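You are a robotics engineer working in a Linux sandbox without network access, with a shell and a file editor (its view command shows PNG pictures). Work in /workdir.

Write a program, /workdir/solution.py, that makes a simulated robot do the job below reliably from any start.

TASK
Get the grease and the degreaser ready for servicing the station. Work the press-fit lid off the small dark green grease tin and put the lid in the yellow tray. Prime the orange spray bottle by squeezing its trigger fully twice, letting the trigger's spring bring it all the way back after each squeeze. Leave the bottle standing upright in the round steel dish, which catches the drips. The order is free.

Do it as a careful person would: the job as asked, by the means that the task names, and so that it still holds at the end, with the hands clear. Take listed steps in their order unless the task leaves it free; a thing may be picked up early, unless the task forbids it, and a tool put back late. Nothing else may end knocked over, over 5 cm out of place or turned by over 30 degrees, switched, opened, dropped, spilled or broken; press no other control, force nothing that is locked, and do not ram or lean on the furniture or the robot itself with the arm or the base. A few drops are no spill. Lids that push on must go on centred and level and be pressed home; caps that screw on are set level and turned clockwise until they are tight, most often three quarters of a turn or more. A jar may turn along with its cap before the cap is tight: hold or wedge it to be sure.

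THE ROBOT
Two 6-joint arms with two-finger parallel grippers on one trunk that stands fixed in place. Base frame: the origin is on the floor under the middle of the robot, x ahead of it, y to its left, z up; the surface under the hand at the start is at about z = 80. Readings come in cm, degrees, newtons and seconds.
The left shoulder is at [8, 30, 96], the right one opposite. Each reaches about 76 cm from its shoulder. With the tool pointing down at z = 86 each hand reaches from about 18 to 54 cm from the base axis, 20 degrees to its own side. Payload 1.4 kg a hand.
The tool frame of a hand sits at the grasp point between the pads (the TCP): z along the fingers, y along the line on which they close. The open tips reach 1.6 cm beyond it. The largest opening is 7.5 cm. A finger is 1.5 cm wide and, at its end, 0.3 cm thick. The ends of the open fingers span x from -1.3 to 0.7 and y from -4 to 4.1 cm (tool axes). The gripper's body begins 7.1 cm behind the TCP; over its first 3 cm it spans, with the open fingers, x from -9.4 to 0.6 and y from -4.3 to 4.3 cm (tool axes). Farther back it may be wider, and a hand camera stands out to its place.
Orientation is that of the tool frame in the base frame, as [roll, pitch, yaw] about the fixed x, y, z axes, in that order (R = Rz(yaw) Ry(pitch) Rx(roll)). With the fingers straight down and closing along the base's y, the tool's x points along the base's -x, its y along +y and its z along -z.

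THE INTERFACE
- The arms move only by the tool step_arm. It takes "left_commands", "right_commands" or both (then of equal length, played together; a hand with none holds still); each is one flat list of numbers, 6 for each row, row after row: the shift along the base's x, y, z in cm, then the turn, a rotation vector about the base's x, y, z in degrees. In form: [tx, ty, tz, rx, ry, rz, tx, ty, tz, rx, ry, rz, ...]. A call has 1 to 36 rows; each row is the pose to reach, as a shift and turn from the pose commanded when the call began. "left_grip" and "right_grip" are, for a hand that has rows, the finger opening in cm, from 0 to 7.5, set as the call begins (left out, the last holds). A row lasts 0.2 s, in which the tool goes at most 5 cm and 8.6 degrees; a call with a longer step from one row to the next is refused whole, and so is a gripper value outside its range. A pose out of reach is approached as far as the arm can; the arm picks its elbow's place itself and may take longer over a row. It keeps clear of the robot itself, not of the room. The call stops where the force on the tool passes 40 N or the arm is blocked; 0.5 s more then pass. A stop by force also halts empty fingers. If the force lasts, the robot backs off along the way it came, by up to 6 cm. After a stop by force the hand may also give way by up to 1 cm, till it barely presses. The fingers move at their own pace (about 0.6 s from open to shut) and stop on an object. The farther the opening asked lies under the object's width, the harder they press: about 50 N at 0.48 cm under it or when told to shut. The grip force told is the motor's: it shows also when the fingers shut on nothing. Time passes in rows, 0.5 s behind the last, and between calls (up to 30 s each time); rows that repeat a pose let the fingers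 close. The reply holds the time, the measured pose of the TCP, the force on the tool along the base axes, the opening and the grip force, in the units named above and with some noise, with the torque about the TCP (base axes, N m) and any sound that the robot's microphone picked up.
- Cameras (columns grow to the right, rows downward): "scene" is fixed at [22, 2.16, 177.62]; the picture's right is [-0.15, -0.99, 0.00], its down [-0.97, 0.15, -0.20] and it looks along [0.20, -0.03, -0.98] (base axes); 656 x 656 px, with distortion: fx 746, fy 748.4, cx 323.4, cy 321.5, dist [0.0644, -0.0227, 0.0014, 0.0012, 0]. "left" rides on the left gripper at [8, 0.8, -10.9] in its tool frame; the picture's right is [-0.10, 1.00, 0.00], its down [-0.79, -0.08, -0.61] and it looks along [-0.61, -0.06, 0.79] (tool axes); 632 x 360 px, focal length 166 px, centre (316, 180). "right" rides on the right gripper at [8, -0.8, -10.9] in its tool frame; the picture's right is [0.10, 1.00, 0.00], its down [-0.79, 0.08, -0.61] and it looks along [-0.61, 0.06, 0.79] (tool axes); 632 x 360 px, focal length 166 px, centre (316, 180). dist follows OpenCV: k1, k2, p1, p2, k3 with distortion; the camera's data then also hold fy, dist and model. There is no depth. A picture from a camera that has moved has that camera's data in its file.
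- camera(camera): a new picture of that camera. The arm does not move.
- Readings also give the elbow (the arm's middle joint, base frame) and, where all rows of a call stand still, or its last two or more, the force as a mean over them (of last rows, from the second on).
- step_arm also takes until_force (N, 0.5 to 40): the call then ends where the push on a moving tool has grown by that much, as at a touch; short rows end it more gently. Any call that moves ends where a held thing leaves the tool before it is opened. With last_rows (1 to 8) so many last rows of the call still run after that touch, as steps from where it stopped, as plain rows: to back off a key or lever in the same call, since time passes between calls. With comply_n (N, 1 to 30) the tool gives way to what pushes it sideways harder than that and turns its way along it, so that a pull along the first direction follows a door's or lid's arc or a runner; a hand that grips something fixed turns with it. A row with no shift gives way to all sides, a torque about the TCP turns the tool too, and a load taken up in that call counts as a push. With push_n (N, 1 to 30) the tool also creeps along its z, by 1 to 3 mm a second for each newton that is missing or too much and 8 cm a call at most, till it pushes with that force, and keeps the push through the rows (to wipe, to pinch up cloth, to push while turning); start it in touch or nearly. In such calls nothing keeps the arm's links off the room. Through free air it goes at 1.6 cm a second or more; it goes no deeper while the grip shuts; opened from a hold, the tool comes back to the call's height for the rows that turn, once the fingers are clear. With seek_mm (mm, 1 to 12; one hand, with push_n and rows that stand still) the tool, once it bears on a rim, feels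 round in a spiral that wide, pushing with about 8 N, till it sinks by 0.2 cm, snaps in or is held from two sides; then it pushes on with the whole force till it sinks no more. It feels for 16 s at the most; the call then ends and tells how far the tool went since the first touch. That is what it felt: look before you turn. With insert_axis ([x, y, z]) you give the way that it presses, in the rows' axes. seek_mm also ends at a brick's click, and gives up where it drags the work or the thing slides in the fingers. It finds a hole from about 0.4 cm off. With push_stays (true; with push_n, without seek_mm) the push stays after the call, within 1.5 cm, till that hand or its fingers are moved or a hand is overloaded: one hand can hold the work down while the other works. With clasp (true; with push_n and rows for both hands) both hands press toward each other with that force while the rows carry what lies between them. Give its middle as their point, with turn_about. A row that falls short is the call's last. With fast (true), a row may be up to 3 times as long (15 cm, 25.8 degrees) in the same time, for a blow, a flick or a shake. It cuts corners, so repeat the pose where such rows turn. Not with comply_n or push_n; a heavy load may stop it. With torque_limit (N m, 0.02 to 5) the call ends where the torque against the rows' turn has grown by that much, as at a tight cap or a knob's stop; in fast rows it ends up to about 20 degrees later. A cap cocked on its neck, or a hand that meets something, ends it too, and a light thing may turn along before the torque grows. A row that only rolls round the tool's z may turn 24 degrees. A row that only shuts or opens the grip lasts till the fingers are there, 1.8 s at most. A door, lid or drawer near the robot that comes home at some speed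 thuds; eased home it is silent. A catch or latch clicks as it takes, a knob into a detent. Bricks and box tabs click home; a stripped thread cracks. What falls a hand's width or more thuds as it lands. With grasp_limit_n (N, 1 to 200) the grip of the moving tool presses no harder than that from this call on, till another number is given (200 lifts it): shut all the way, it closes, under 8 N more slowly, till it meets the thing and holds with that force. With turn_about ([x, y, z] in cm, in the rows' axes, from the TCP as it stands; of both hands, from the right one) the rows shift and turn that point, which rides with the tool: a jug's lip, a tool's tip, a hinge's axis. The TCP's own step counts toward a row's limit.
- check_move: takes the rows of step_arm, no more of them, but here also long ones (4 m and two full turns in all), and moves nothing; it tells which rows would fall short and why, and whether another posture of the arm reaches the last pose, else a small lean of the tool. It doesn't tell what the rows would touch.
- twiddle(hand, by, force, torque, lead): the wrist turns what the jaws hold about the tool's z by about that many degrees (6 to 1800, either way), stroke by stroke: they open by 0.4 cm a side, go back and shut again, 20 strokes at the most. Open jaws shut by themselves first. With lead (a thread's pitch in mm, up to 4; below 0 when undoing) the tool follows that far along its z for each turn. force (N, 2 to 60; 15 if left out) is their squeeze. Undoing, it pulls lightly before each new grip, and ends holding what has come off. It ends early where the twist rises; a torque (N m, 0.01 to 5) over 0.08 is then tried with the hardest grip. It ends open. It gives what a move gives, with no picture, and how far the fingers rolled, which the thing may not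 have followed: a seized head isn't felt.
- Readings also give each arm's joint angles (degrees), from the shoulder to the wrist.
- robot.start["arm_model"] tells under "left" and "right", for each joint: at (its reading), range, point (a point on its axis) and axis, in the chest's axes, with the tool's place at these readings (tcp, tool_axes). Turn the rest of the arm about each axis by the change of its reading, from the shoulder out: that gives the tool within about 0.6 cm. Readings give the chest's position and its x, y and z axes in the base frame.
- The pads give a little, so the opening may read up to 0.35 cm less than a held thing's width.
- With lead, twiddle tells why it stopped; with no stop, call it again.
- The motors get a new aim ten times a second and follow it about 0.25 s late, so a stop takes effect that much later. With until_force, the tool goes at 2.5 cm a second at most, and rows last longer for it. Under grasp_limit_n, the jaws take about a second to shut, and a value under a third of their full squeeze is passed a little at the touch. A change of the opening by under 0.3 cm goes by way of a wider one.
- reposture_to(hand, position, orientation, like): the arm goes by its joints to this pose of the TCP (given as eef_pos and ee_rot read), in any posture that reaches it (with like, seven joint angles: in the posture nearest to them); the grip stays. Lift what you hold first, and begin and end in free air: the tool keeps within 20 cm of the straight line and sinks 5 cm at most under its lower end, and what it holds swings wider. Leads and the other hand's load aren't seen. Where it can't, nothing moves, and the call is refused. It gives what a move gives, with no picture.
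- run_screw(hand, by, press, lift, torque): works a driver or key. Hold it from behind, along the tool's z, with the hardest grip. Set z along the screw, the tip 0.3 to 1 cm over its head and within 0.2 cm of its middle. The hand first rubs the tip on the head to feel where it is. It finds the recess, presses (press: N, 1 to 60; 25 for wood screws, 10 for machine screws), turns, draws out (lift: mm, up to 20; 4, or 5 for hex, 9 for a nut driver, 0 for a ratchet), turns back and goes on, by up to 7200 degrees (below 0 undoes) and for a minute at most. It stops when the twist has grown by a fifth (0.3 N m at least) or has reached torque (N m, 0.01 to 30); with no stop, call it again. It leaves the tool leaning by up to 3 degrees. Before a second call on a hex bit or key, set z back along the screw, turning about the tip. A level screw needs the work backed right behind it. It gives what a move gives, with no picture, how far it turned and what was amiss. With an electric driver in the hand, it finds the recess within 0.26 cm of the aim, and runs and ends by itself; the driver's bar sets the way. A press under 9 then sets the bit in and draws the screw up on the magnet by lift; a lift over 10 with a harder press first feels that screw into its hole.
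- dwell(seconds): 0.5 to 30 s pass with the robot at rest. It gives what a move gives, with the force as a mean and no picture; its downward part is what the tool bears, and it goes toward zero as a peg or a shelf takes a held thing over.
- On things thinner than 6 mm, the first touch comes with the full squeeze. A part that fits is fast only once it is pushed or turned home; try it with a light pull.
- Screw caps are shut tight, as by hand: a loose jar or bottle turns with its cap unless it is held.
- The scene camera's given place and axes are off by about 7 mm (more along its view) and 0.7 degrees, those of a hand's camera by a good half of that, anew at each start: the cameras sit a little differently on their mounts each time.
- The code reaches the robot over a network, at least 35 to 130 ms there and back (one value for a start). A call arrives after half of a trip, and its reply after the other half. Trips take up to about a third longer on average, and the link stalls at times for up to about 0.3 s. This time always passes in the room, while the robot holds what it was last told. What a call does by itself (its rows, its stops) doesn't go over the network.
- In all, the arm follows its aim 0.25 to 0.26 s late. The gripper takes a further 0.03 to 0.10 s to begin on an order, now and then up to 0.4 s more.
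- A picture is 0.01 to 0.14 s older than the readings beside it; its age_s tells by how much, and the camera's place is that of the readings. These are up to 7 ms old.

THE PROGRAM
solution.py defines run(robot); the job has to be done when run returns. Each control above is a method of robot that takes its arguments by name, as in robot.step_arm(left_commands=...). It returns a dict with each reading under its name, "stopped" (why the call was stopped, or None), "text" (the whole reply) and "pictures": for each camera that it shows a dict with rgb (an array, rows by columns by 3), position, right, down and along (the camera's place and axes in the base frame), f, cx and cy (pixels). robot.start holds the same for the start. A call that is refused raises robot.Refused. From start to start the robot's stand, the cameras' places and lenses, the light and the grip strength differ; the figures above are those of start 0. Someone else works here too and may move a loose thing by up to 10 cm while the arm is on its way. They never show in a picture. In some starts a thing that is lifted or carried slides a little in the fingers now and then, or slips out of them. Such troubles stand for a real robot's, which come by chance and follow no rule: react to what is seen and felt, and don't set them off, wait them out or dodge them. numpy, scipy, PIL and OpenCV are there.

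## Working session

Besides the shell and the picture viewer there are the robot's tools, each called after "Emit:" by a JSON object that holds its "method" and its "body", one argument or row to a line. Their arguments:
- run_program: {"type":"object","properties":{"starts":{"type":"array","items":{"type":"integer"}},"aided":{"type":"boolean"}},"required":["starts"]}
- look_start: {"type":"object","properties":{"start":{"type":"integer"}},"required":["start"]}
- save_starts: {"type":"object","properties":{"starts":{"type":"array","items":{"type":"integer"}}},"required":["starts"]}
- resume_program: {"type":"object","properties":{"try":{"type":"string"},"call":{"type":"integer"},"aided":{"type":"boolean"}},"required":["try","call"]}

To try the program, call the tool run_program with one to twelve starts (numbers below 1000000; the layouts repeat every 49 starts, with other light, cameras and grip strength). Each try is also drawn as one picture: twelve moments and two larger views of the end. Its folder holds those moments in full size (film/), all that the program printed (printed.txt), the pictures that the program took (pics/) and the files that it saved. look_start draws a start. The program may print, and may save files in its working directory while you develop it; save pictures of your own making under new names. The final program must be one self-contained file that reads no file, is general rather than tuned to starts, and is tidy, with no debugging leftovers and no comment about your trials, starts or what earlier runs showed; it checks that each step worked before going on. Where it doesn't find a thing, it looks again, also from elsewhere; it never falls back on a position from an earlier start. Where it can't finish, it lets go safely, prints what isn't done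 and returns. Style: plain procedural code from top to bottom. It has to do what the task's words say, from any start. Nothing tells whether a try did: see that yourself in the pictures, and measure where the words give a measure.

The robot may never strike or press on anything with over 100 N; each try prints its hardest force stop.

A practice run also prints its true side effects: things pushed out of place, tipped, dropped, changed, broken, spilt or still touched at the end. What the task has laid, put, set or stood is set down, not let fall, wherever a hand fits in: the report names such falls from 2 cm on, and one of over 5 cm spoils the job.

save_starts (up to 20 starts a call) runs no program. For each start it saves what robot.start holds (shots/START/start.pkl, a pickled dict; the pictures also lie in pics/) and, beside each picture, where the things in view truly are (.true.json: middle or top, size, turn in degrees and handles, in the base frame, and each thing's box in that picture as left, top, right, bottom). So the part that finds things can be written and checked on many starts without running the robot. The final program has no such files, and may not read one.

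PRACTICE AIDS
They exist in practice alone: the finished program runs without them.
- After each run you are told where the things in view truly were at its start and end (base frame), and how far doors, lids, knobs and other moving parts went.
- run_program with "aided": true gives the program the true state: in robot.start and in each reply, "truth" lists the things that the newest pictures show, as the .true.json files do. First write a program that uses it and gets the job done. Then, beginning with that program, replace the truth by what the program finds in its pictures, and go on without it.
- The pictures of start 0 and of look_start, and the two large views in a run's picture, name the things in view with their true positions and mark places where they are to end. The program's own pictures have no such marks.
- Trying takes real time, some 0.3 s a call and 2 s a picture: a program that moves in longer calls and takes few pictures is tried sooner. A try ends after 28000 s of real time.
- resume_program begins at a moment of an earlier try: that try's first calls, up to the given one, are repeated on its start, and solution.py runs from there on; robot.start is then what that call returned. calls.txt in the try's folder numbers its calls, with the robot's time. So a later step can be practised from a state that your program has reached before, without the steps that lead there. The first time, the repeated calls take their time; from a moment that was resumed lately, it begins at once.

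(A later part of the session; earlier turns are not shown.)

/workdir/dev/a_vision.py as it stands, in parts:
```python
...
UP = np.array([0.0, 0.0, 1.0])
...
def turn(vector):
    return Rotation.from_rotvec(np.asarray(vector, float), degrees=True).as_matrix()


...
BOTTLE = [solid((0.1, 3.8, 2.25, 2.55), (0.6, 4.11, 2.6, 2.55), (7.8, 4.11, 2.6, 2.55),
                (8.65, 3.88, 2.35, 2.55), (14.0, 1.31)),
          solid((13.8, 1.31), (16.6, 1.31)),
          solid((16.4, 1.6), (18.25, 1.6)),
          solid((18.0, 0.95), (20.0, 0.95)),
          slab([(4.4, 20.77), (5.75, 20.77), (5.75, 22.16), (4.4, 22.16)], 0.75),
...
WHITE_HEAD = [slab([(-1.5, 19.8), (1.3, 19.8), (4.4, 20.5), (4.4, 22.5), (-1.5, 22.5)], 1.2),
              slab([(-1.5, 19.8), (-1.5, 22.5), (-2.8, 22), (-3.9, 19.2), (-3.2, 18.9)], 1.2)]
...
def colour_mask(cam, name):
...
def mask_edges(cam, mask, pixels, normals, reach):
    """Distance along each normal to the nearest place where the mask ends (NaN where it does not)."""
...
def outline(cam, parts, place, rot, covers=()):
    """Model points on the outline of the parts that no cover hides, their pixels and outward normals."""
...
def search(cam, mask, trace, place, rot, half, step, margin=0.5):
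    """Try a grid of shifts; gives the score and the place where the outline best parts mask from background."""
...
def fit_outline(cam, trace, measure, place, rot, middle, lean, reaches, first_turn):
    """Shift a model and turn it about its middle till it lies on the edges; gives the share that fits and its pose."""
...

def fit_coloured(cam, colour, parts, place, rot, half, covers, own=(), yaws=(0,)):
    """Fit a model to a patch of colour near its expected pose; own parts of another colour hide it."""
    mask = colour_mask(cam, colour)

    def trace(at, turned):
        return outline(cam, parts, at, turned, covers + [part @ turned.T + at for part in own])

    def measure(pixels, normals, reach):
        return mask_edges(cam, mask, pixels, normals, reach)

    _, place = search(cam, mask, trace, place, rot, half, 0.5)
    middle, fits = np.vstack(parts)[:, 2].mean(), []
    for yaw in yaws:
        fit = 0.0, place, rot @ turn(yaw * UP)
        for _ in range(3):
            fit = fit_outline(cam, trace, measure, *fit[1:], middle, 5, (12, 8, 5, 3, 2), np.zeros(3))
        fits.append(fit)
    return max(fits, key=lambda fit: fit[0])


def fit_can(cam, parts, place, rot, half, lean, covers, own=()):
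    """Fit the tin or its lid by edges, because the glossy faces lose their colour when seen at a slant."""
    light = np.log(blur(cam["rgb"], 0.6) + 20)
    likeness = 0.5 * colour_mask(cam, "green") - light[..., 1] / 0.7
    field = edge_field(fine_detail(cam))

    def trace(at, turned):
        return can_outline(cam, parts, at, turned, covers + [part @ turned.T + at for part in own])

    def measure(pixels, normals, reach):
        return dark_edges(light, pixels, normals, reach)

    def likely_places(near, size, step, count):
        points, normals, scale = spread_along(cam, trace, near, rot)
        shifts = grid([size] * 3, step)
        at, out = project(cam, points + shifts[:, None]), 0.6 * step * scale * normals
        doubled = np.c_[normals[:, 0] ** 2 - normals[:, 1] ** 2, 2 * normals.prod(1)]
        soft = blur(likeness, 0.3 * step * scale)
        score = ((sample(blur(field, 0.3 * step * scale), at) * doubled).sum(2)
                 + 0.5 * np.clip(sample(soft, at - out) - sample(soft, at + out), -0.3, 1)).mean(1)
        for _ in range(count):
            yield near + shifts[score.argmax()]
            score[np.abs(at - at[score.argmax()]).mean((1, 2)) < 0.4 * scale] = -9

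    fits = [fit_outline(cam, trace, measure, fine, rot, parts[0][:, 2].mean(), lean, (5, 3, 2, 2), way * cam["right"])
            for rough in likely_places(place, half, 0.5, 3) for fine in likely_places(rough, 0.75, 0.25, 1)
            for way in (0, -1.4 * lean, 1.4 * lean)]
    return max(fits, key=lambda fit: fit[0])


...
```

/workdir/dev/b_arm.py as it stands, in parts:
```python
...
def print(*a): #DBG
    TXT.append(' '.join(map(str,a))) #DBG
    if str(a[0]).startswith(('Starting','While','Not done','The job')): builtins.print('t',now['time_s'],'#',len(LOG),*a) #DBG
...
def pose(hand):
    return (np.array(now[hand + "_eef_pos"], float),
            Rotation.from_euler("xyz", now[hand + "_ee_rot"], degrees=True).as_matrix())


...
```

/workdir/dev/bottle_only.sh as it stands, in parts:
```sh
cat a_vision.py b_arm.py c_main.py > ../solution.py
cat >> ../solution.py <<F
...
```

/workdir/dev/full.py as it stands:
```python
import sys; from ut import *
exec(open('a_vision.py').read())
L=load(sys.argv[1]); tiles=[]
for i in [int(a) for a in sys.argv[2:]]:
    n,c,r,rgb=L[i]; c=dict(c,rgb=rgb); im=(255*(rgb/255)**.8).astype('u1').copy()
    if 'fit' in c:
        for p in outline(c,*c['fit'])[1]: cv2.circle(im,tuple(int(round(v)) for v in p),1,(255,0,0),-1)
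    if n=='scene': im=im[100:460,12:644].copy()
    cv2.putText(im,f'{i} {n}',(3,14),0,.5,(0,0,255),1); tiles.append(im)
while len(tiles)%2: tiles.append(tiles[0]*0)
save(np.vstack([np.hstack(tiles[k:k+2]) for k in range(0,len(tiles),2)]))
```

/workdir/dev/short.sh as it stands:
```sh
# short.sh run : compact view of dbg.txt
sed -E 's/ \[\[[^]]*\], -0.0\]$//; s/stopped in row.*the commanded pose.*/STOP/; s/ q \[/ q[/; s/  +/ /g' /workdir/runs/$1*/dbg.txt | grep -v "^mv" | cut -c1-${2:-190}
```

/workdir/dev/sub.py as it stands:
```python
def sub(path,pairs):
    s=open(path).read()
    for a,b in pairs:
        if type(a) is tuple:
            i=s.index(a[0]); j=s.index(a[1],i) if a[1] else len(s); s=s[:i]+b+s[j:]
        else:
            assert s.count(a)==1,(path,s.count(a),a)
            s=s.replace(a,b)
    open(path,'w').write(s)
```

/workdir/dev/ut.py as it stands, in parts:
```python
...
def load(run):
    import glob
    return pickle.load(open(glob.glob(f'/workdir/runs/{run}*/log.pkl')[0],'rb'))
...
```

```bash
cd /workdir/dev; sed -n '/see#14 t 58.6/,/see#33\|find#33/p' ../runs/043_start116/dbg.txt | sed -E 's/ +/ /g; s/stopped in row/STOP/' | cut -c1-235 | head -44; python3 - <<'E'
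import glob,re
for d in sorted(glob.glob('../runs/04[23]_start*')+glob.glob('../runs/039_start*')):
    L=open(d+'/dbg.txt').read().split('\n'); out=[]
    sc=[l for l in L if l.startswith('find#2 bottle')][0]
    sc=max(re.findall(r'(0\.\d\d) \[.*?\] (-?\d+)',sc))[1]
    for l in L:
        if l.startswith('grip'): break
        if l.startswith('see'): out.append(re.search(r'\] \[(.*?)\] (-?\d+)',l)[2])
    print(d[8:],'scene',sc,'hand',*out)
E
```

```text
see#14 t 58.6 r bottle [44.62 -2.43 89.19] [-1.24 -4.95] 103 | 0.68 d 0.2 tip [ 0.01 -0.58 14.65] w 3.22 
watch 0.62 0.51 [ 48.75 -21. 80. ] 
mv r 64.8 n 12 by [ 2.62 -17.17 0.25] [ 1. -1.6 -0.3] lag [ 0.1 -0.1 6.6 4.1 -10.9 0.1] p [ 46.07 -21.06 104.15] q [12.3, -14.9, 148.4, -42.3, 92.6, 12.0] w 3.09
see#16 t 64.8 r bottle [ 47.02 -17.8 89.64] [ 0.69 -11.76] 91 | 0.70 d 0.4 tip [ 0.06 -0.45 14.79] w 3.09 
note r t 68.7 p [44.75, -21.27, 99.74] F [-0.7, 0.1, -2.2] w 3.09 32.5 q [12, -14, 152, -39, 90, 6] STOP 2 (right hand): the arm was blocked; the commanded pose is now the measured one ['stops so far: 2', 'stopped in row 2 (right hand)
mv r 68.7 n 2 by [-0.28 -0.06 0.03] [-5.9 -3.9 1.3] lag [ 0.6 0. 5.5 2.7 -10.2 0. ] p [ 44.75 -21.27 99.74] q [11.8, -14.0, 151.6, -39.3, 89.5, 6.4] w 3.09
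see#17 t 68.7 r bottle [ 44.22 -19.79 84.98] [ 6.91 -4.58] 98 | 0.68 d 0.2 tip [-0. -0.3 14.72] w 3.09 
mv r 72.0 n 3 by [0.89 0.11 4.36] [ 1.4 -9.8 -1.2] lag [ 0.3 0. 6.8 3.2 -11.9 -0.1] p [ 45.9 -21.16 102.83] q [12.2, -12.7, 151.6, -48.8, 90.8, 5.5] w 3.09
see#18 t 72.0 r bottle [ 47.29 -19.46 88.13] [-0.7 -5.52] 92 | 0.70 d 0.2 tip [ 0.03 -0.36 14.76] w 3.09 
note r t 75.3 p [45.09, -21.41, 99.19] F [-0.5, 0.4, -0.9] w 3.09 32.2 q [12, -12, 152, -42, 92, 6] STOP 1 (right hand): the arm was blocked; the commanded pose is now the measured one ['stops so far: 3', 'stopped in row 1 (right hand)
mv r 75.3 n 1 by [-0.19 0. 1.3 ] [ 0.5 -2.2 -0.4] lag [ 0.5 0.1 5.9 2.6 -10.8 -0.1] p [ 45.09 -21.41 99.19] q [12.4, -11.9, 152.2, -42.5, 91.5, 5.5] w 3.09
see#19 t 75.3 r bottle [ 44.69 -20.11 84.32] [ 5.61 -4.2 ] 93 | 0.67 d 0.2 tip [ 0.07 -0.51 14.8 ] w 3.09 
watch 0.45 0.28 [ 48.75 -21.25 80. ] 
note r t 79.7 p [46.3, -21.07, 98.95] F [-0.6, 0.0, 0.1] w 3.09 32.7 q [13, -2, 156, -64, 92, 5] STOP 2 (right hand): the arm was blocked; the commanded pose is now the measured one ['stops so far: 4', 'stopped in row 2 (right hand): t
mv r 79.7 n 2 by [ 0.75 0.3 -0.15] [ 1.8 -8.6 0.1] lag [ 0. 0.1 3. 1.6 -5.6 0. ] p [ 46.3 -21.07 98.95] q [12.6, -2.4, 155.9, -64.0, 91.5, 4.9] w 3.09
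see#21 t 79.7 r bottle [ 48.2 -19.49 84.22] [-3.15 -5.31] 97 | 0.69 d 0.2 tip [ 0.04 -0.5 14.8 ] w 3.09 
mv r 83.4 n 4 by [-0.18 0.18 -3.09] [-0.6 5.6 0.3] lag [-0.4 0.1 0.1 0.9 0.3 0.2] p [ 46.52 -20.93 98.75] q [12.7, -1.0, 155.7, -65.5, 91.6, 4.9] w 3.09
see#22 t 83.4 r bottle [ 47.85 -19.39 83.97] [-1.23 -5.15] 92 | 0.68 d 0.6 tip [ 0.09 -0.56 14.84] w 3.09 
mv r 87.0 n 1 by [0. 0. 0.] [0 0 0] lag [-0.2 -0.2 1.6 1. -2.7 -0.7] p [ 46.33 -20.61 97.27] q [12.8, 0.0, 155.7, -63.5, 90.8, 5.5] w 3.94
see#23 t 87.0 r bottle [ 47.97 -19.58 83.97] [-3.53 -2.87] 90 | 0.64 d 0.2 tip [-0.03 -0.74 13.24] w 3.94 
mv r 89.8 n 4 by [-0.02 0.37 1.44] [-0. 0. 0.] lag [-0. -0. 2.8 1.5 -4.9 -0.4] p [ 46.13 -20.47 97.44] q [13.4, -2.8, 154.5, -57.3, 91.7, 5.6] w 3.79
see#24 t 89.8 r bottle [ 48.18 -19.44 84.1 ] [-5.26 -3.21] 92 | 0.60 d 0.3 tip [ 0.02 -0.74 13.22] w 3.79 
mv r 92.6 n 4 by [0.05 0.27 1.33] [-0. 0. 0.] lag [ 0.2 0.2 4. 2.1 -7.1 -0. ] p [ 45.9 -20.41 97.56] q [14.1, -5.2, 153.2, -51.3, 92.8, 5.6] w 3.77
see#25 t 92.6 r bottle [ 48.57 -19.47 84.22] [-8.1 -3. ] 104 | 0.53 d 0.4 tip [-0.11 -0.77 13.19] w 3.77 
mv r 95.8 n 4 by [0.11 0.14 1.19] [-0. 0. 0.] lag [ 0.5 0.3 5.2 2.6 -9.1 -0. ] p [ 45.75 -20.4 97.57] q [14.2, -6.8, 151.8, -46.1, 92.9, 5.6] w 3.77
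see#26 t 95.8 r bottle [ 47.88 -19.62 84.16] [-5.34 -2.19] 104 | 0.57 d 0.7 tip [-0.12 -0.65 13.17] w 3.77 
mv r 98.6 n 4 by [0.16 0.18 1.26] [-0. 0. 0.] lag [ 0.9 0.4 6.4 3.2 -11.4 0.1] p [ 45.56 -20.29 97.65] q [14.6, -8.5, 150.2, -40.5, 93.5, 5.7] w 3.77
see#27 t 98.6 r bottle [ 47.24 -19.63 84.15] [-3.68 -1.79] 104 | 0.55 d 0.6 tip [-0.12 -0.71 13.17] w 3.77 
mv r 101.6 n 4 by [0.21 0.17 1.21] [-0. 0. 0.] lag [ 1.2 0.5 7.5 3.7 -13.5 0.1] p [ 45.43 -20.21 97.73] q [14.7, -9.6, 148.4, -35.4, 93.5, 5.7] w 3.77
mv r 102.8 n 1 by [0. 0. 0.] [0 0 0] lag [ 0.5 0.3 5.2 2.5 -9.2 0.2] p [ 46.14 -20.04 100.06] q [14.8, -10.5, 147.5, -38.0, 93.6, 5.8] w 4.15
see#28 t 102.8 r bottle [ 46.13 -19.86 84.15] [ 5.5 -1.24] 104 | 0.70 d 1.1 tip [ 0.45 -0.15 15.74] w 4.15 
mv r 105.9 n 3 by [-0.08 -0.37 -0.97] [-0.4 2.1 0.2] lag [ 0.3 0.1 4.2 2.1 -7.4 0.1] p [ 46.26 -20.22 100.14] q [14.2, -10.5, 147.0, -37.3, 92.9, 5.8] w 4.15
see#29 t 105.9 r bottle [ 45.93 -20.52 84.14] [6.41 0.6 ] 114 | 0.65 d 0.7 tip [ 0.36 -0.27 15.86] w 4.15 
mv r 108.9 n 3 by [-0.08 -0.47 -1.07] [-0.5 2.5 0.2] lag [ 0.2 -0. 3.2 1.6 -5.7 -0.1] p [ 46.31 -20.5 99.99] q [13.2, -10.5, 146.6, -36.2, 91.4, 5.8] w 4.15
see#30 t 108.9 r bottle [ 45.54 -20.79 84.14] [8.42 1.08] 120 | 0.65 d 0.5 tip [ 0.28 -0.14 15.75] w 4.15 
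mv r 111.9 n 3 by [-0.08 -0.43 -0.94] [-0.4 2. 0.2] lag [ 0.2 -0. 2.9 1.4 -5.3 0.1] p [ 46.21 -20.95 99.41] q [12.2, -10.4, 146.5, -34.5, 90.4, 5.9] w 4.17
see#31 t 111.9 r bottle [ 46.24 -20.77 83.87] [2.07 0.13] 118 | 0.61 d 0.8 tip [-0.36 -0.88 15.26] w 4.17 
mv r 114.9 n 2 by [-0.14 -0.02 -0.69] [-0.2 1.2 0.1] lag [ 0.1 0. 2.7 1.2 -5. -0.1] p [ 46.16 -21. 98.89] q [11.9, -9.9, 146.5, -34.1, 89.7, 5.8] w 4.17
see#32 t 114.9 r bottle [ 45.76 -21. 83.97] [4.44 0.93] 124 | 0.58 d 0.5 tip [-0.36 -0.7 14.68] w 4.17 
mv r 117.9 n 1 by [-0.57 -0.12 0.13] [0. 0. 0.] lag [-0.2 -0. 2.8 1.3 -5.2 -0.1] p [ 45.88 -21.08 98.89] q [11.9, -10.7, 147.0, -33.6, 89.8, 5.9] w 4.17
mv r 118.7 n 1 by [-0.96 -0.19 0.28] [ 0. -0.1 -0. ] lag [-0.1 0. 3.1 1.4 -5.9 -0.1] p [ 44.86 -21.32 98.87] q [11.8, -13.5, 148.4, -31.6, 89.7, 5.9] w 4.18
mv r 119.5 n 1 by [-0.7 -0.11 0.47] [ 0.2 -0.8 0.1] lag [-0.1 -0.1 3. 1.4 -5.6 -0. ] p [ 44.15 -21.36 99.52] q [12.0, -16.2, 149.7, -31.3, 89.9, 5.8] w 4.15
mv r 120.3 n 1 by [-0.85 -0.26 0.02] [0. 0.3 0. ] lag [-0.3 -0.1 2.6 1.4 -5.1 -0. ] p [ 43.45 -21.61 99.85] q [11.9, -18.8, 150.6, -29.8, 89.8, 5.8] w 4.15
mv r 121.1 n 1 by [-1.11 -0.21 -0.1 ] [-0. 0.5 0. ] lag [-0.3 -0. 2.5 1.3 -4.8 0.1] p [ 42.33 -21.86 99.88] q [11.9, -22.0, 152.3, -28.1, 89.8, 5.8] w 4.15
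039_start11 scene 90 hand 101 96 102 106 106 108 105
039_start24 scene 88 hand 90 91 89 96 102
039_start25 scene 90 hand 94 93 99 93 93 92 101 102
039_start26 scene 90 hand 97 101 96 107 113 120 116 118
039_start28 scene 90 hand 89 95 93 94 94
039_start9 scene 90 hand 94 90 91 99 95 97 95
042_start106 scene 88 hand 98 108 94 104 115 102 101 92 94
042_start107 scene 90 hand 87 96 93 97 96 104
042_start11 scene 90 hand 100 110 93 92 104 108 103 103 100
042_start22 scene 92 hand 96 97 103 98 96 95 94
042_start26 scene 90 hand 96 105 97 104 103 101 99
042_start28 scene 90 hand 94 93 95 95 92
043_start108 scene 92 hand 100 100 101 100 97
043_start109 scene 90 hand 94 94 94 104 104 110
043_start110 scene 90 hand 95 103 93 100 110 94 96 109 97 105 111 108
043_start111 scene 90 hand 92 99 93 92 93 92
043_start112 scene 92 hand 104 91 96 106 112 95 105 112 108 95
043_start113 scene 90 hand 96 105 92 93 99 96 97 98 97
043_start114 scene 90 hand 97 95 95 95 87
043_start115 scene 90 hand 101 112 102 113 114 104 103 94 105 93
043_start116 scene 90 hand 102 101 100 109 98 98 89
043_start117 scene 88 hand 92 93 94 103 101
```

```bash
cd /workdir/dev; sh short.sh 043_start116 150 | sed -n '96,200p' | grep -v "^see.* d 0.[0-3] "; python3 full.py 043_start116 70 71 72 73
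```

```text
note l t 272.2 p [49.68, 13.57, 93.21] F [0.0, 0.2, 0.2] w 0.0 41.9 q[9, 35, 76, 48, 52, -11] STOP
While letting go: STOP
see#72 t 279.6 r tin [46.83 10.91 88.42] [ 5.87 27.82] -29 | 0.76 d 0.4 tip [0.01 0.88 1.47] w 4.32 
see#73 t 283.1 l tin [48.44 8.9 85.41] [ 8.36 30.67] -30 | 0.90 d 0.4 tip [-2.8 -0.6 11.39] w 5.97 
grip l t 297.2 p [48.31, 12.36, 90.1] F [-2.8, 0.6, 1.1] w 4.6 32.3 q[10, 35, 84, 40, 50, -9] ['stops so far: 4']
tin down l t 317.6 p [48.18, 8.74, 85.48] F [4.3, -2.5, 4.2] w 4.6 32.1 q[26, 40, 80, 41, 87, -9] ['stops so far: 4']

find#80 open tin 0.26 [50.35 27.01 80. ] 0 
find#81 tray 0.99 [46.54 23.23 80. ] 0 
find#82 dish 0.57 [ 48.75 -21. 80. ] 0.0 
find#83 tin 0.64 [ 68.25 -39.32 80. ] 0 0.58 [68.37 0.89 80. ] 0 1.00 [49.12 8.96 80. ] 0 
see#84 t 333.5 l tin [48.93 8.13 79.68] [ 0.3 -0.76] -37 | 0.94 d 0.9 tip [-3.47 0.75 11.41] w 7.51 
grip l t 348.9 p [48.25, 8.42, 85.1] F [0.1, -0.2, 0.5] w 4.6 32.0 q[27, 41, 77, 43, 87, -9] ['stops so far: 4']
see#90 t 359.2 r tin [47.76 11.55 87.33] [ 5.02 25.84] -30 | 0.78 d 4.6 tip [ 2.13 -7.83 -2.39] w 7.49 
see#91 t 364.9 r tin [47.61 11.12 86.9 ] [ 4.83 25.57] -30 | 0.72 d 0.6 tip [ 0.05 -3.56 1.73] w 7.49 
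see#92 t 367.9 r tin [47.57 10.7 87.11] [ 4.89 25.6 ] -30 | 0.72 d 0.5 tip [-0.22 -3.54 0.92] w 7.49 
see#93 t 371.4 r tin [47.2 10.78 86.97] [ 4.89 25.85] -30 | 0.72 d 0.4 tip [ 0.44 -1.48 1.23] w 7.49 
grip r t 383.1 p [46.79, 10.5, 88.41] F [-1.5, -2.2, 1.6] w 4.37 32.2 q[42, 36, 109, -34, 76, -15] ['stops so far: 4']
 gap 0.04 [-1.3, -2.1, -3.7] 4.61 4.32
 gap 0.15 [0.0, -1.7, -5.2] 4.61 4.32
note r t 393.4 p [47.05, 11.3, 89.47] F [-0.4, -1.6, -0.9] w 4.32 52.9 q[42, 36, 107, -33, 76, -15] ['heard: pop', 'stops so far: 4']
 gap 0.51 [8.2, -1.3, -2.4] 4.61 4.32
 gap 4.19 [-0.2, -1.1, -2.5] 4.57 4.32
popped r t 395.4 p [46.48, 10.62, 88.04] F [-0.5, -0.4, 0.5] w 4.32 53.3 q[42, 36, 108, -31, 76, -16] ['stops so far: 4']

see#99 t 398.9 l tray [46.95 22.92 79.34] [1.08 0.42] -0 | 0.77 d 0.8 tip [0.18 0.17 9.79] w 4.61 
lid down l t 406.6 p [46.53, 22.94, 82.3] F [-1.2, 0.6, 2.5] w 4.6 53.3 q[10, 30, 104, 26, 90, 0] ['stops so far: 4']

see#102 t 415.8 l open tin [48.83 8.21 83.78] [ 6.37 29.16] -30 | 0.94 d 0.7 tip [-2.41 -0.83 12.11] w 5.97 
see#103 t 419.3 l open tin [48.54 8.06 83.98] [ 6.86 29.2 ] -30 | 0.94 d 0.4 tip [-1.14 0.38 8.16] w 5.97 
grip l t 433.6 p [48.79, 11.28, 88.7] F [-3.9, -0.6, 1.3] w 4.38 31.8 q[12, 36, 85, 36, 53, -7] ['stops so far: 4']
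tin down l t 452.6 p [48.31, 8.41, 85.2] F [3.5, -2.1, 2.7] w 4.38 32.1 q[27, 40, 79, 40, 88, -9] ['stops so far: 4']

find#110 open tin 0.39 [ 51.68 -24.33 80. ] 0 1.00 [49.09 9.08 80. ] 0 0.27 [50.37 26.84 80. ] 0 
find#111 tray 0.99 [46.68 23.41 80. ] 0 
find#112 lid 1.00 [47.16 23.62 80. ] 0 
find#113 open tin 0.34 [ 52.14 -24.01 80. ] 0 1.00 [49.08 9.08 80. ] 0 0.25 [50.38 26.81 80. ] 0 
find#114 dish 0.57 [ 48.75 -20.75 80. ] 0.0 
find#115 bottle 0.40 [47.04 21.19 80. ] 191 0.76 [ 46.21 -20.46 81.4 ] 113 
find#116 open tin 1.00 [49.08 9.09 80. ] 0 0.25 [50.35 27. 80. ] 0 
find#117 tray 0.99 [46.68 23.41 80. ] 0 
find#118 lid 1.00 [47.16 23.62 80. ] 0 
find#119 open tin 0.32 [ 51.18 -24.62 80. ] 0 1.00 [49.08 9.08 80. ] 0 0.26 [50.35 26.83 80. ] 0 
The job is done.
```

View /workdir/z.png

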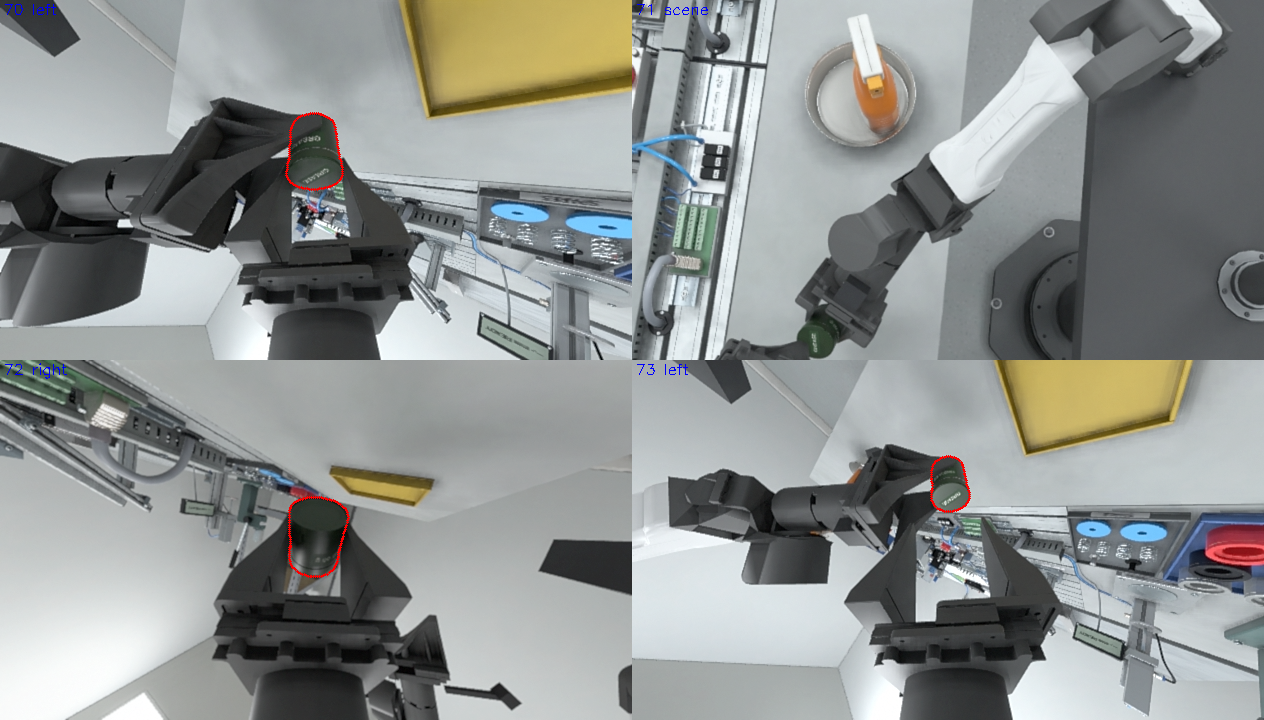

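```bash
cd /workdir/dev; python3 - <<'E'
from sub import sub
sub('a_vision.py',[
(('def fit_coloured(','def fit_can('),'''def fit_coloured(cam, colour, parts, place, rot, half, covers, own=(), yaws=(0,)):
    """Fit a model to a patch of colour near its expected pose; own parts of another colour hide it.

    The model keeps its turn about the vertical unless there are several yaws to start from.
    """
    mask = colour_mask(cam, colour)

    def trace(at, turned):
        return outline(cam, parts, at, turned, covers + [part @ turned.T + at for part in own])

    def measure(pixels, normals, reach):
        return mask_edges(cam, mask, pixels, normals, reach)

    _, place = search(cam, mask, trace, place, rot, half, 0.5)
    middle, lean, fits = np.vstack(parts)[:, 2].mean(), np.array([5, 5, 5 if len(yaws) > 1 else 0.05]), []
    for yaw in yaws:
        fit = 0.0, place, rot @ turn(yaw * UP)
        for _ in range(3):
            fit = fit_outline(cam, trace, measure, *fit[1:], middle, lean, (12, 8, 5, 3, 2), np.zeros(3))
        fits.append(fit)
    return max(fits, key=lambda fit: fit[0])


''')])
E
cat > t_lock.py <<'E'
import sys,re; from ut import *
exec(open('a_vision.py').read())
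from multiprocessing import Pool
def blades(r):
    place, rot = pose(r,'right')
    corners = np.array([[0.6, 0, 1.6], [-0.7, 0, 1.6], [0.6, 0.25, 1.6], [0.6, 0, -6.5], [0.6, 2.6, -5],[-7, 0, -6.5], [-7, 2.6, -6.5]]) + [0, r['right_gripper_width'] / 2, 0]
    return [corners * [1, side, 1] @ rot.T + place for side in (-1, 1)]
def f(run):
    L=load(run); out=[run]; st=None
    for i,(n,c,r,rgb) in enumerate(L):
        if n!='right': continue
        if r['right_gripper_width']<3.5: break
        c=dict(c,rgb=rgb); _,p0,r0=c['fit']
        if st is None: st=p0,turn([0,0,90]); 
        s,p,R=fit_coloured(c,'orange',BOTTLE,*st,[1.5]*3,blades(r),WHITE_HEAD); st=p,R
        out.append(f"  {i} old neck {p0+15*r0[:,2]} {(r0[:2,2]*57).round(1)} | new {p+15*R[:,2]} {(R[:2,2]*57).round(1)} {np.degrees(np.arctan2(R[1,0],R[0,0])):.0f} {s:.2f}")
    return '\n'.join(out)
for o in Pool(4).map(f,sys.argv[1:]): print(o)
E
python3 t_lock.py 042_start11 042_start26 043_start110 043_start115 042_start106 042_start28
```

```text
042_start11
  3 old neck [49.93 -4.51 96.05] [-0.7 -3.3] | new [49.9  -4.51 96.04] [-1.7 -3.4] 90 0.75
  4 old neck [50.12 -4.7  96.32] [-0.4 -2.2] | new [50.06 -4.7  96.31] [-0.5 -2.7] 90 0.78
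  5 old neck [50.06 -4.7  96.35] [-0.8 -2.5] | new [49.93 -4.72 96.31] [-0.9 -2.7] 90 0.76
  6 old neck [50.03 -4.51 96.24] [-0.2 -2.6] | new [49.95 -4.52 96.22] [-0.4 -2.7] 90 0.76
  7 old neck [50.05 -4.53 96.09] [ 1.1 -2.3] | new [50.09 -4.52 96.1 ] [ 0.6 -2.8] 90 0.74
  8 old neck [50.18 -4.76 96.21] [ 1.1 -2. ] | new [50.12 -4.75 96.2 ] [-0.  -2.8] 90 0.72
  9 old neck [50.32 -4.72 96.27] [ 1.  -2.2] | new [50.12 -4.73 96.2 ] [ 0.  -2.7] 90 0.71
  10 old neck [50.32 -4.77 96.14] [ 1.2 -2. ] | new [50.34 -4.76 96.14] [ 1.2 -2.5] 90 0.68
  11 old neck [50.36 -4.82 96.11] [ 1.4 -2. ] | new [50.35 -4.83 96.11] [ 1.2 -2.5] 90 0.66
042_start26
  3 old neck [46.34 -9.57 93.99] [1.2 5.5] | new [46.23 -9.56 93.98] [-0.1  5.5] 90 0.76
  4 old neck [ 46.45 -10.04  94.37] [1.9 5.4] | new [ 46.48 -10.03  94.38] [1.6 5. ] 90 0.80
  5 old neck [ 46.38 -10.05  94.29] [1.6 5.1] | new [ 46.21 -10.08  94.24] [1.1 4.9] 90 0.75
  6 old neck [ 46.47 -10.06  94.39] [2.2 5.3] | new [ 46.44 -10.05  94.39] [2.1 4.9] 90 0.78
  7 old neck [ 46.47 -10.12  94.41] [2.2 5.3] | new [ 46.39 -10.12  94.38] [2.  4.9] 90 0.73
  8 old neck [ 46.51 -10.2   94.43] [2.7 5.4] | new [ 46.55 -10.19  94.44] [3.1 5.1] 90 0.71
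  9 old neck [ 46.57 -10.35  94.42] [2.5 5.3] | new [ 46.56 -10.35  94.42] [2.9 4.9] 90 0.65
043_start110
  3 old neck [44.82 -4.25 95.83] [-0.6 -3.8] | new [44.63 -4.25 95.78] [-1.1 -3.8] 90 0.77
  4 old neck [44.95 -4.54 96.12] [-0.6 -2.9] | new [44.95 -4.53 96.12] [-0.6 -3.3] 90 0.78
  5 old neck [44.97 -4.5  96.24] [-0.8 -3.1] | new [44.87 -4.51 96.2 ] [-1.1 -3.2] 90 0.80
  6 old neck [44.94 -4.31 96.17] [ 0.1 -2.9] | new [44.82 -4.31 96.12] [-0.5 -3.2] 90 0.79
  7 old neck [45.01 -4.49 96.26] [-1.  -2.2] | new [45.01 -4.48 96.26] [-0.3 -2.7] 90 0.74
  8 old neck [44.94 -4.44 96.36] [-1.1 -2.6] | new [44.89 -4.44 96.34] [-0.5 -2.6] 90 0.75
  9 old neck [44.86 -4.41 96.23] [-1.6 -2.9] | new [44.81 -4.42 96.22] [-1.1 -3.1] 90 0.78
  10 old neck [44.95 -4.48 96.26] [-1.1 -2.3] | new [44.93 -4.47 96.25] [-0.6 -2.9] 90 0.77
  11 old neck [45.2  -4.46 96.34] [-0.3 -2.1] | new [45.21 -4.45 96.35] [ 0.7 -2.3] 90 0.64
  12 old neck [45.05 -4.45 96.24] [-0.9 -2.1] | new [44.99 -4.47 96.21] [-0.1 -2.7] 90 0.67
  13 old neck [45.02 -4.37 96.32] [-0.6 -1.6] | new [44.97 -4.38 96.31] [ 0.1 -2.5] 90 0.66
  14 old neck [45.53 -4.5  96.3 ] [ 0.9 -1.4] | new [45.54 -4.49 96.31] [ 1.7 -2.2] 90 0.63
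043_start115
  3 old neck [50.78 -5.36 94.84] [1.8 0.4] | new [50.56 -5.36 94.79] [-0.2  0.2] 90 0.75
  4 old neck [51.07 -4.98 94.88] [1.4 1.2] | new [50.98 -4.99 94.86] [2.2 0.8] 90 0.74
  5 old neck [51.2  -4.67 94.88] [0.6 1.4] | new [51.16 -4.68 94.9 ] [2.6 1.7] 90 0.65
  6 old neck [51.13 -4.49 94.93] [0.1 1.4] | new [50.97 -4.55 94.9 ] [2.1 1.2] 90 0.69
  7 old neck [51.34 -4.66 94.96] [0.5 1.7] | new [51.17 -4.73 94.93] [2.5 1.4] 90 0.64
  8 old neck [51.22 -4.68 94.95] [0.4 1.3] | new [51.23 -4.67 94.95] [2.9 1.8] 90 0.64
  9 old neck [51.68 -4.54 95.02] [2.7 1.8] | new [51.65 -4.55 95.01] [4.7 2. ] 90 0.59
  10 old neck [51.76 -4.64 95.  ] [4.2 1.3] | new [51.78 -4.63 95.  ] [5.  1.4] 90 0.63
  11 old neck [52.63 -4.61 95.07] [5.9 1.3] | new [52.53 -4.65 95.03] [7.7 1.2] 90 0.64
  12 old neck [53.12 -4.67 95.01] [9.5 1.1] | new [53.13 -4.67 95.02] [10.   1.1] 90 0.62
042_start106
  3 old neck [ 46.53 -10.04  93.99] [2.  0.7] | new [ 46.22 -10.06  93.94] [-0.   0.4] 90 0.74
  4 old neck [ 46.53 -10.09  94.1 ] [2.8 1.1] | new [ 46.44 -10.1   94.09] [3.2 0.6] 90 0.77
  5 old neck [ 46.54 -10.06  94.1 ] [3.3 0.8] | new [ 46.37 -10.1   94.06] [2.9 0.6] 90 0.75
  6 old neck [46.46 -9.92 94.08] [3.1 1. ] | new [46.34 -9.93 94.06] [3.4 0.6] 90 0.76
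  7 old neck [46.64 -9.96 94.17] [3.  1.6] | new [46.56 -9.97 94.14] [4.5 1.2] 90 0.72
  8 old neck [46.53 -9.97 94.18] [2.4 1. ] | new [46.46 -9.99 94.13] [4.1 1.2] 90 0.68
  9 old neck [46.54 -9.79 94.17] [3.4 1.3] | new [46.48 -9.8  94.16] [4.8 1.4] 90 0.73
  10 old neck [ 46.43 -10.08  94.16] [3.5 0.8] | new [ 46.44 -10.07  94.16] [3.8 0.8] 90 0.66
  11 old neck [ 46.83 -10.08  94.26] [4.9 0.7] | new [ 46.81 -10.08  94.27] [5.4 0.7] 90 0.66
042_start28
  3 old neck [51.58 -0.66 93.71] [2.  3.3] | new [51.48 -0.66 93.71] [0.8 3.3] 90 0.83
  4 old neck [51.68 -0.52 93.58] [2.2 3. ] | new [51.6  -0.53 93.57] [1.7 2.8] 90 0.81
  5 old neck [51.6  -0.47 93.61] [2. 3.] | new [51.62 -0.46 93.62] [2.2 2.8] 90 0.80
  6 old neck [51.75 -0.38 93.69] [2.8 3. ] | new [51.71 -0.38 93.68] [2.7 2.8] 90 0.75
  7 old neck [51.74 -0.4  93.71] [3.2 2.9] | new [51.75 -0.39 93.72] [3.4 2.9] 90 0.73
```

```bash
cd /workdir/dev; wc -l a_vision.py b_arm.py c_main.py; cat b_arm.py
```

```text
  351 a_vision.py
  192 b_arm.py
  535 c_main.py
 1078 total


# Arms and hand cameras

import pickle #DBG
np.set_printoptions(precision=2,suppress=True,linewidth=200) #DBG
LOG=[] #DBG
import builtins; TXT=[] #DBG
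def print(*a): #DBG
    TXT.append(' '.join(map(str,a))) #DBG
    if str(a[0]).startswith(('Starting','While','Not done','The job')): builtins.print('t',now['time_s'],'#',len(LOG),*a) #DBG
def dump(robot=None): #DBG
    if robot: look(robot,'scene'); show('left'); show('right'); print(*[(n,truth(n)) for n in('degreaser bottle','grease tin','grease tin lid')]) #DBG
    pickle.dump(LOG,open('log.pkl','wb')); open('dbg.txt','w').write('\n'.join(TXT)) #DBG
def show(h,tag=''): #DBG
    r=now; print(f"{tag:10s}",h[0],'t',r['time_s'],'p',r[h+'_eef_pos'],'F',r[h+'_force'],'w',r[h+'_gripper_width'],r[h+'_grip_force'],'q',np.round(np.array(r[h+'_joint angles'])[[0,1,3,4,5,6]]).astype(int).tolist(),r['stopped'] or '',[l for l in r['text'].split('\n') if not l.startswith(('left_','right_','chest','time_s')) and 'joints allow' not in l] or '') #DBG
def truth(name): #DBG
    for x in now.get('truth') or []: #DBG
        if x['name']==name: return [x.get(k) for k in('centre','yaw','tilt','now') if k in x] #DBG
    return '' #DBG
now = {}      # the latest readings
aims = {}     # each hand's commanded pose
mounts = {}   # each hand camera's place and axes in its tool frame
cargo = {}    # the name of the thing that each hand holds
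hold = {}     # that thing's pose in the tool frame


class Trouble(Exception):
    """A step did not work."""


def pose(hand):
    return (np.array(now[hand + "_eef_pos"], float),
            Rotation.from_euler("xyz", now[hand + "_ee_rot"], degrees=True).as_matrix())


def opening(hand):
    return now[hand + "_gripper_width"]


def facing(heading, tilt):
    """Tool axes with the fingers swung up from straight down by tilt, towards heading, closing level."""
    return turn([0, 0, heading]) @ turn([0, -tilt, 0]) @ np.diag([-1.0, 1.0, -1.0])


def spin_between(old, new):
    return Rotation.from_matrix(new @ old.T).as_rotvec(degrees=True)


def shift(robot, hand, by, spin=(0, 0, 0), via=(), pace=3.5, rest=0, width=None, **options):
    """Shift and turn the commanded pose at pace cm a row, by way of other shifts and turns, then rest some rows.

    Tells whether the arm could reach every row.
    """
    rows, before = [np.zeros(6)], aims[hand]
    for stop in [*via, np.r_[by, spin]]:
        leg = stop - rows[-1]
        count = max(np.linalg.norm(leg[:3]) / pace, np.linalg.norm(leg[3:]) / min(7, 3 * pace))
        count = int(np.clip(np.ceil(count), 1, (36 - rest) // (len(via) + 1)))
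        rows += list(np.linspace(rows[-1], stop, count + 1)[1:])
    options[hand + "_commands"] = np.ravel(rows[1:] + rest * rows[-1:]).tolist()
    if width is not None:
        options[hand + "_grip"] = float(width)
    now.update(robot.step_arm(**options))
    if 'reach' in now['text'] or 'heard' in now['text'] or now['stopped']: show(hand,'note') #DBG
    short, loaded = re.search(r"out of reach.*?row (\d+)", now["text"]), cargo.get(hand) == "bottle"
    reached = rows[min(int(short[1]), len(rows)) - 1 if short else -1]
    aims[hand] = before[0] + reached[:3], turn(reached[3:]) @ before[1]
    sagged = loaded and "blocked" in (now["stopped"] or "")
    if sagged:  # the command has fallen back to the trailing tool, which has then sunk by as much again
        trail = lag(hand) / 2
        aims[hand] = pose(hand)[0] + trail[:3], turn(trail[3:]) @ pose(hand)[1]
    elif now["stopped"] or short and not loaded:
        aims[hand] = pose(hand)
    print('mv',hand[0],now['time_s'],'n',count,'by',np.array(by,float),np.round(spin,1),'lag',lag(hand).round(1),'p',pose(hand)[0],'q',np.round(np.array(now[hand+'_joint angles'])[[0,1,3,4,5,6]],1).tolist(),'w',opening(hand)) #DBG
    lost = [f"the {cargo.pop(name)} slipped out of the {name} hand" for name in list(cargo) if opening(name) < 1.2]
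    if lost or now["stopped"] and not sagged:
        raise Trouble(" and ".join(lost) or now["stopped"])
    return not short


def move(robot, hand, place, rot, **options):
    here, turned = pose(hand)
    shift(robot, hand, place - here, spin_between(turned, rot), **options)


def settle(robot, hand, place, rot, within=0.15, **options):
    """Move, then make up for what friction and sag have left."""
    for _ in range(4):
        move(robot, hand, place, rot, **options)
        if np.linalg.norm(pose(hand)[0] - place) < within:
            break
    if np.linalg.norm(pose(hand)[0] - place) > within+.3: print('   settle',hand,pose(hand)[0]-place,spin_between(pose(hand)[1],rot)) #DBG


def lag(hand):
    """How far the commanded pose lies from the measured one, as a shift and a turn."""
    place, rot = pose(hand)
    return np.r_[aims[hand][0] - place, spin_between(rot, aims[hand][1])]


def grip(robot, hand, width, **options):
    shift(robot, hand, np.zeros(3), width=width, **options)


def withdraw(robot, hand, by):
    """Draw the fingers straight back, at first in short corrected steps so that the wrist does not lag."""
    place, rot = pose(hand)
    for back in (0.6, 1.3, 2.1, 3, 4, by):
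        move(robot, hand, place - back * rot[:, 2], rot, pace=2)


def note_hold(hand, thing, place, rot):
    here, turned = pose(hand)
    cargo[hand], hold[hand] = thing, (turned.T @ (place - here), turned.T @ rot)


def carried(hand):
    """The pose of the thing in a hand."""
    here, turned = pose(hand)
    return here + turned @ hold[hand][0], turned @ hold[hand][1]


def pose_for(hand, place, rot):
    """The pose of the tool that brings the thing in a hand to this pose."""
    turned = rot @ hold[hand][1].T
    return place - turned @ hold[hand][0], turned


def release(robot, hand, *widths):
    cargo.pop(hand, None)
    for width in widths:
        grip(robot, hand, width)


def blades(hand):
    """The two fingers as convex bodies in the base frame."""
    place, rot = pose(hand)
    corners = np.array([[0.6, 0, 1.6], [-0.7, 0, 1.6], [0.6, 0.25, 1.6], [0.6, 0, -6.5], [0.6, 2.6, -5],
                        [-7, 0, -6.5], [-7, 2.6, -6.5]]) + [0, opening(hand) / 2, 0]
    return [corners * [1, side, 1] @ rot.T + place for side in (-1, 1)]


def finger_edges(width):
    """Points on the fingers' outline in the tool frame, with the directions along it and out of it."""
    lines = [((0.6, 0.32, 1.2), (0.6, 0.70, -0.92), 10, 1), ((0.6, 0.80, -1.25), (0.6, 2.21, -4.6), 14, 1),
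             ((-0.84, 0.03, 1.41), (-2.1, 0.01, -0.3), 7, -1), ((-2.44, 0.03, -0.7), (-4.14, 0.13, -2.7), 7, -1)]
    rows = []
    for side in (-1, 1):
        for first, last, count, way in lines:
            first, last = (np.array([x, side * (width / 2 + y), z]) for x, y, z in (first, last))
            rows += [[point, last - first, [0, side * way, 0]] for point in np.linspace(first, last, count)]
        rows += [[[0.6, side * (width / 2 + y), 1.6], [0, 1, 0], [0, 0, 1]] for y in (0.06, 0.1, 0.14)]
    return np.array(rows).transpose(1, 0, 2)


def calibrate(hand, picture):
    """Find from the fingers' outline where the hand's camera sits on its mount; tells whether that worked."""
    place, rot = pose(hand)
    cam = dict(picture, position=rot.T @ (picture["position"] - place),
               **{axis: rot.T @ picture[axis] for axis in ("right", "down", "along")})
    value = blur(cam["rgb"], 0.7).max(2)
    dark = value < 1.5 * np.median(value[280:320, 270:360]) + 12
    points, along, out = finger_edges(opening(hand))
    pixels = project(cam, points)
    normals = (project(cam, points + 0.01 * along) - pixels)[:, ::-1] * [1, -1]
    outward = np.sign((normals * (project(cam, points + 0.1 * out) - pixels)).sum(1))
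    normals *= (outward / np.linalg.norm(normals, axis=1))[:, None]
    shifts = grid((1.4, 1.4, 1.4), 0.15)
    tried, soft = project(cam, points + shifts[:, None]), blur(dark, 1)
    error = shifts[(sample(soft, tried - 2 * normals) - sample(soft, tried + 2 * normals)).mean(1).argmax()]
    for reach in (3, 2):
        pixels = project(cam, points + error)
        offsets = mask_edges(cam, dark, pixels, normals, reach)
        hit, edges = np.isfinite(offsets), pixels + normals * offsets[:, None]
        error = least_squares(lambda e: np.r_[((project(cam, points + e) - edges) * normals).sum(1)[hit], e / 2],
                              error, loss="cauchy", f_scale=0.5).x
    mounts[hand] = dict(cam, position=cam["position"] - error)
    print('calib',hand,error,'%.2f'%hit.mean()) #DBG
    return hit.mean() > 0.7


def look(robot, name):
    reply = robot.camera(camera=name)
    cam = reply["pictures"][name]
    if 'truth' in reply: now['truth']=reply['truth'] #DBG
    if name != "scene":
        (place, rot), mount = pose(name), mounts[name]
        cam = dict(cam, position=place + rot @ mount["position"],
                   **{axis: rot @ mount[axis] for axis in ("right", "down", "along")})
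    LOG.append((name,{k:v for k,v in cam.items() if k!='rgb'},{k:v for k,v in now.items() if k not in('pictures','arm_model')},cam['rgb'])) #DBG
    return cam
```

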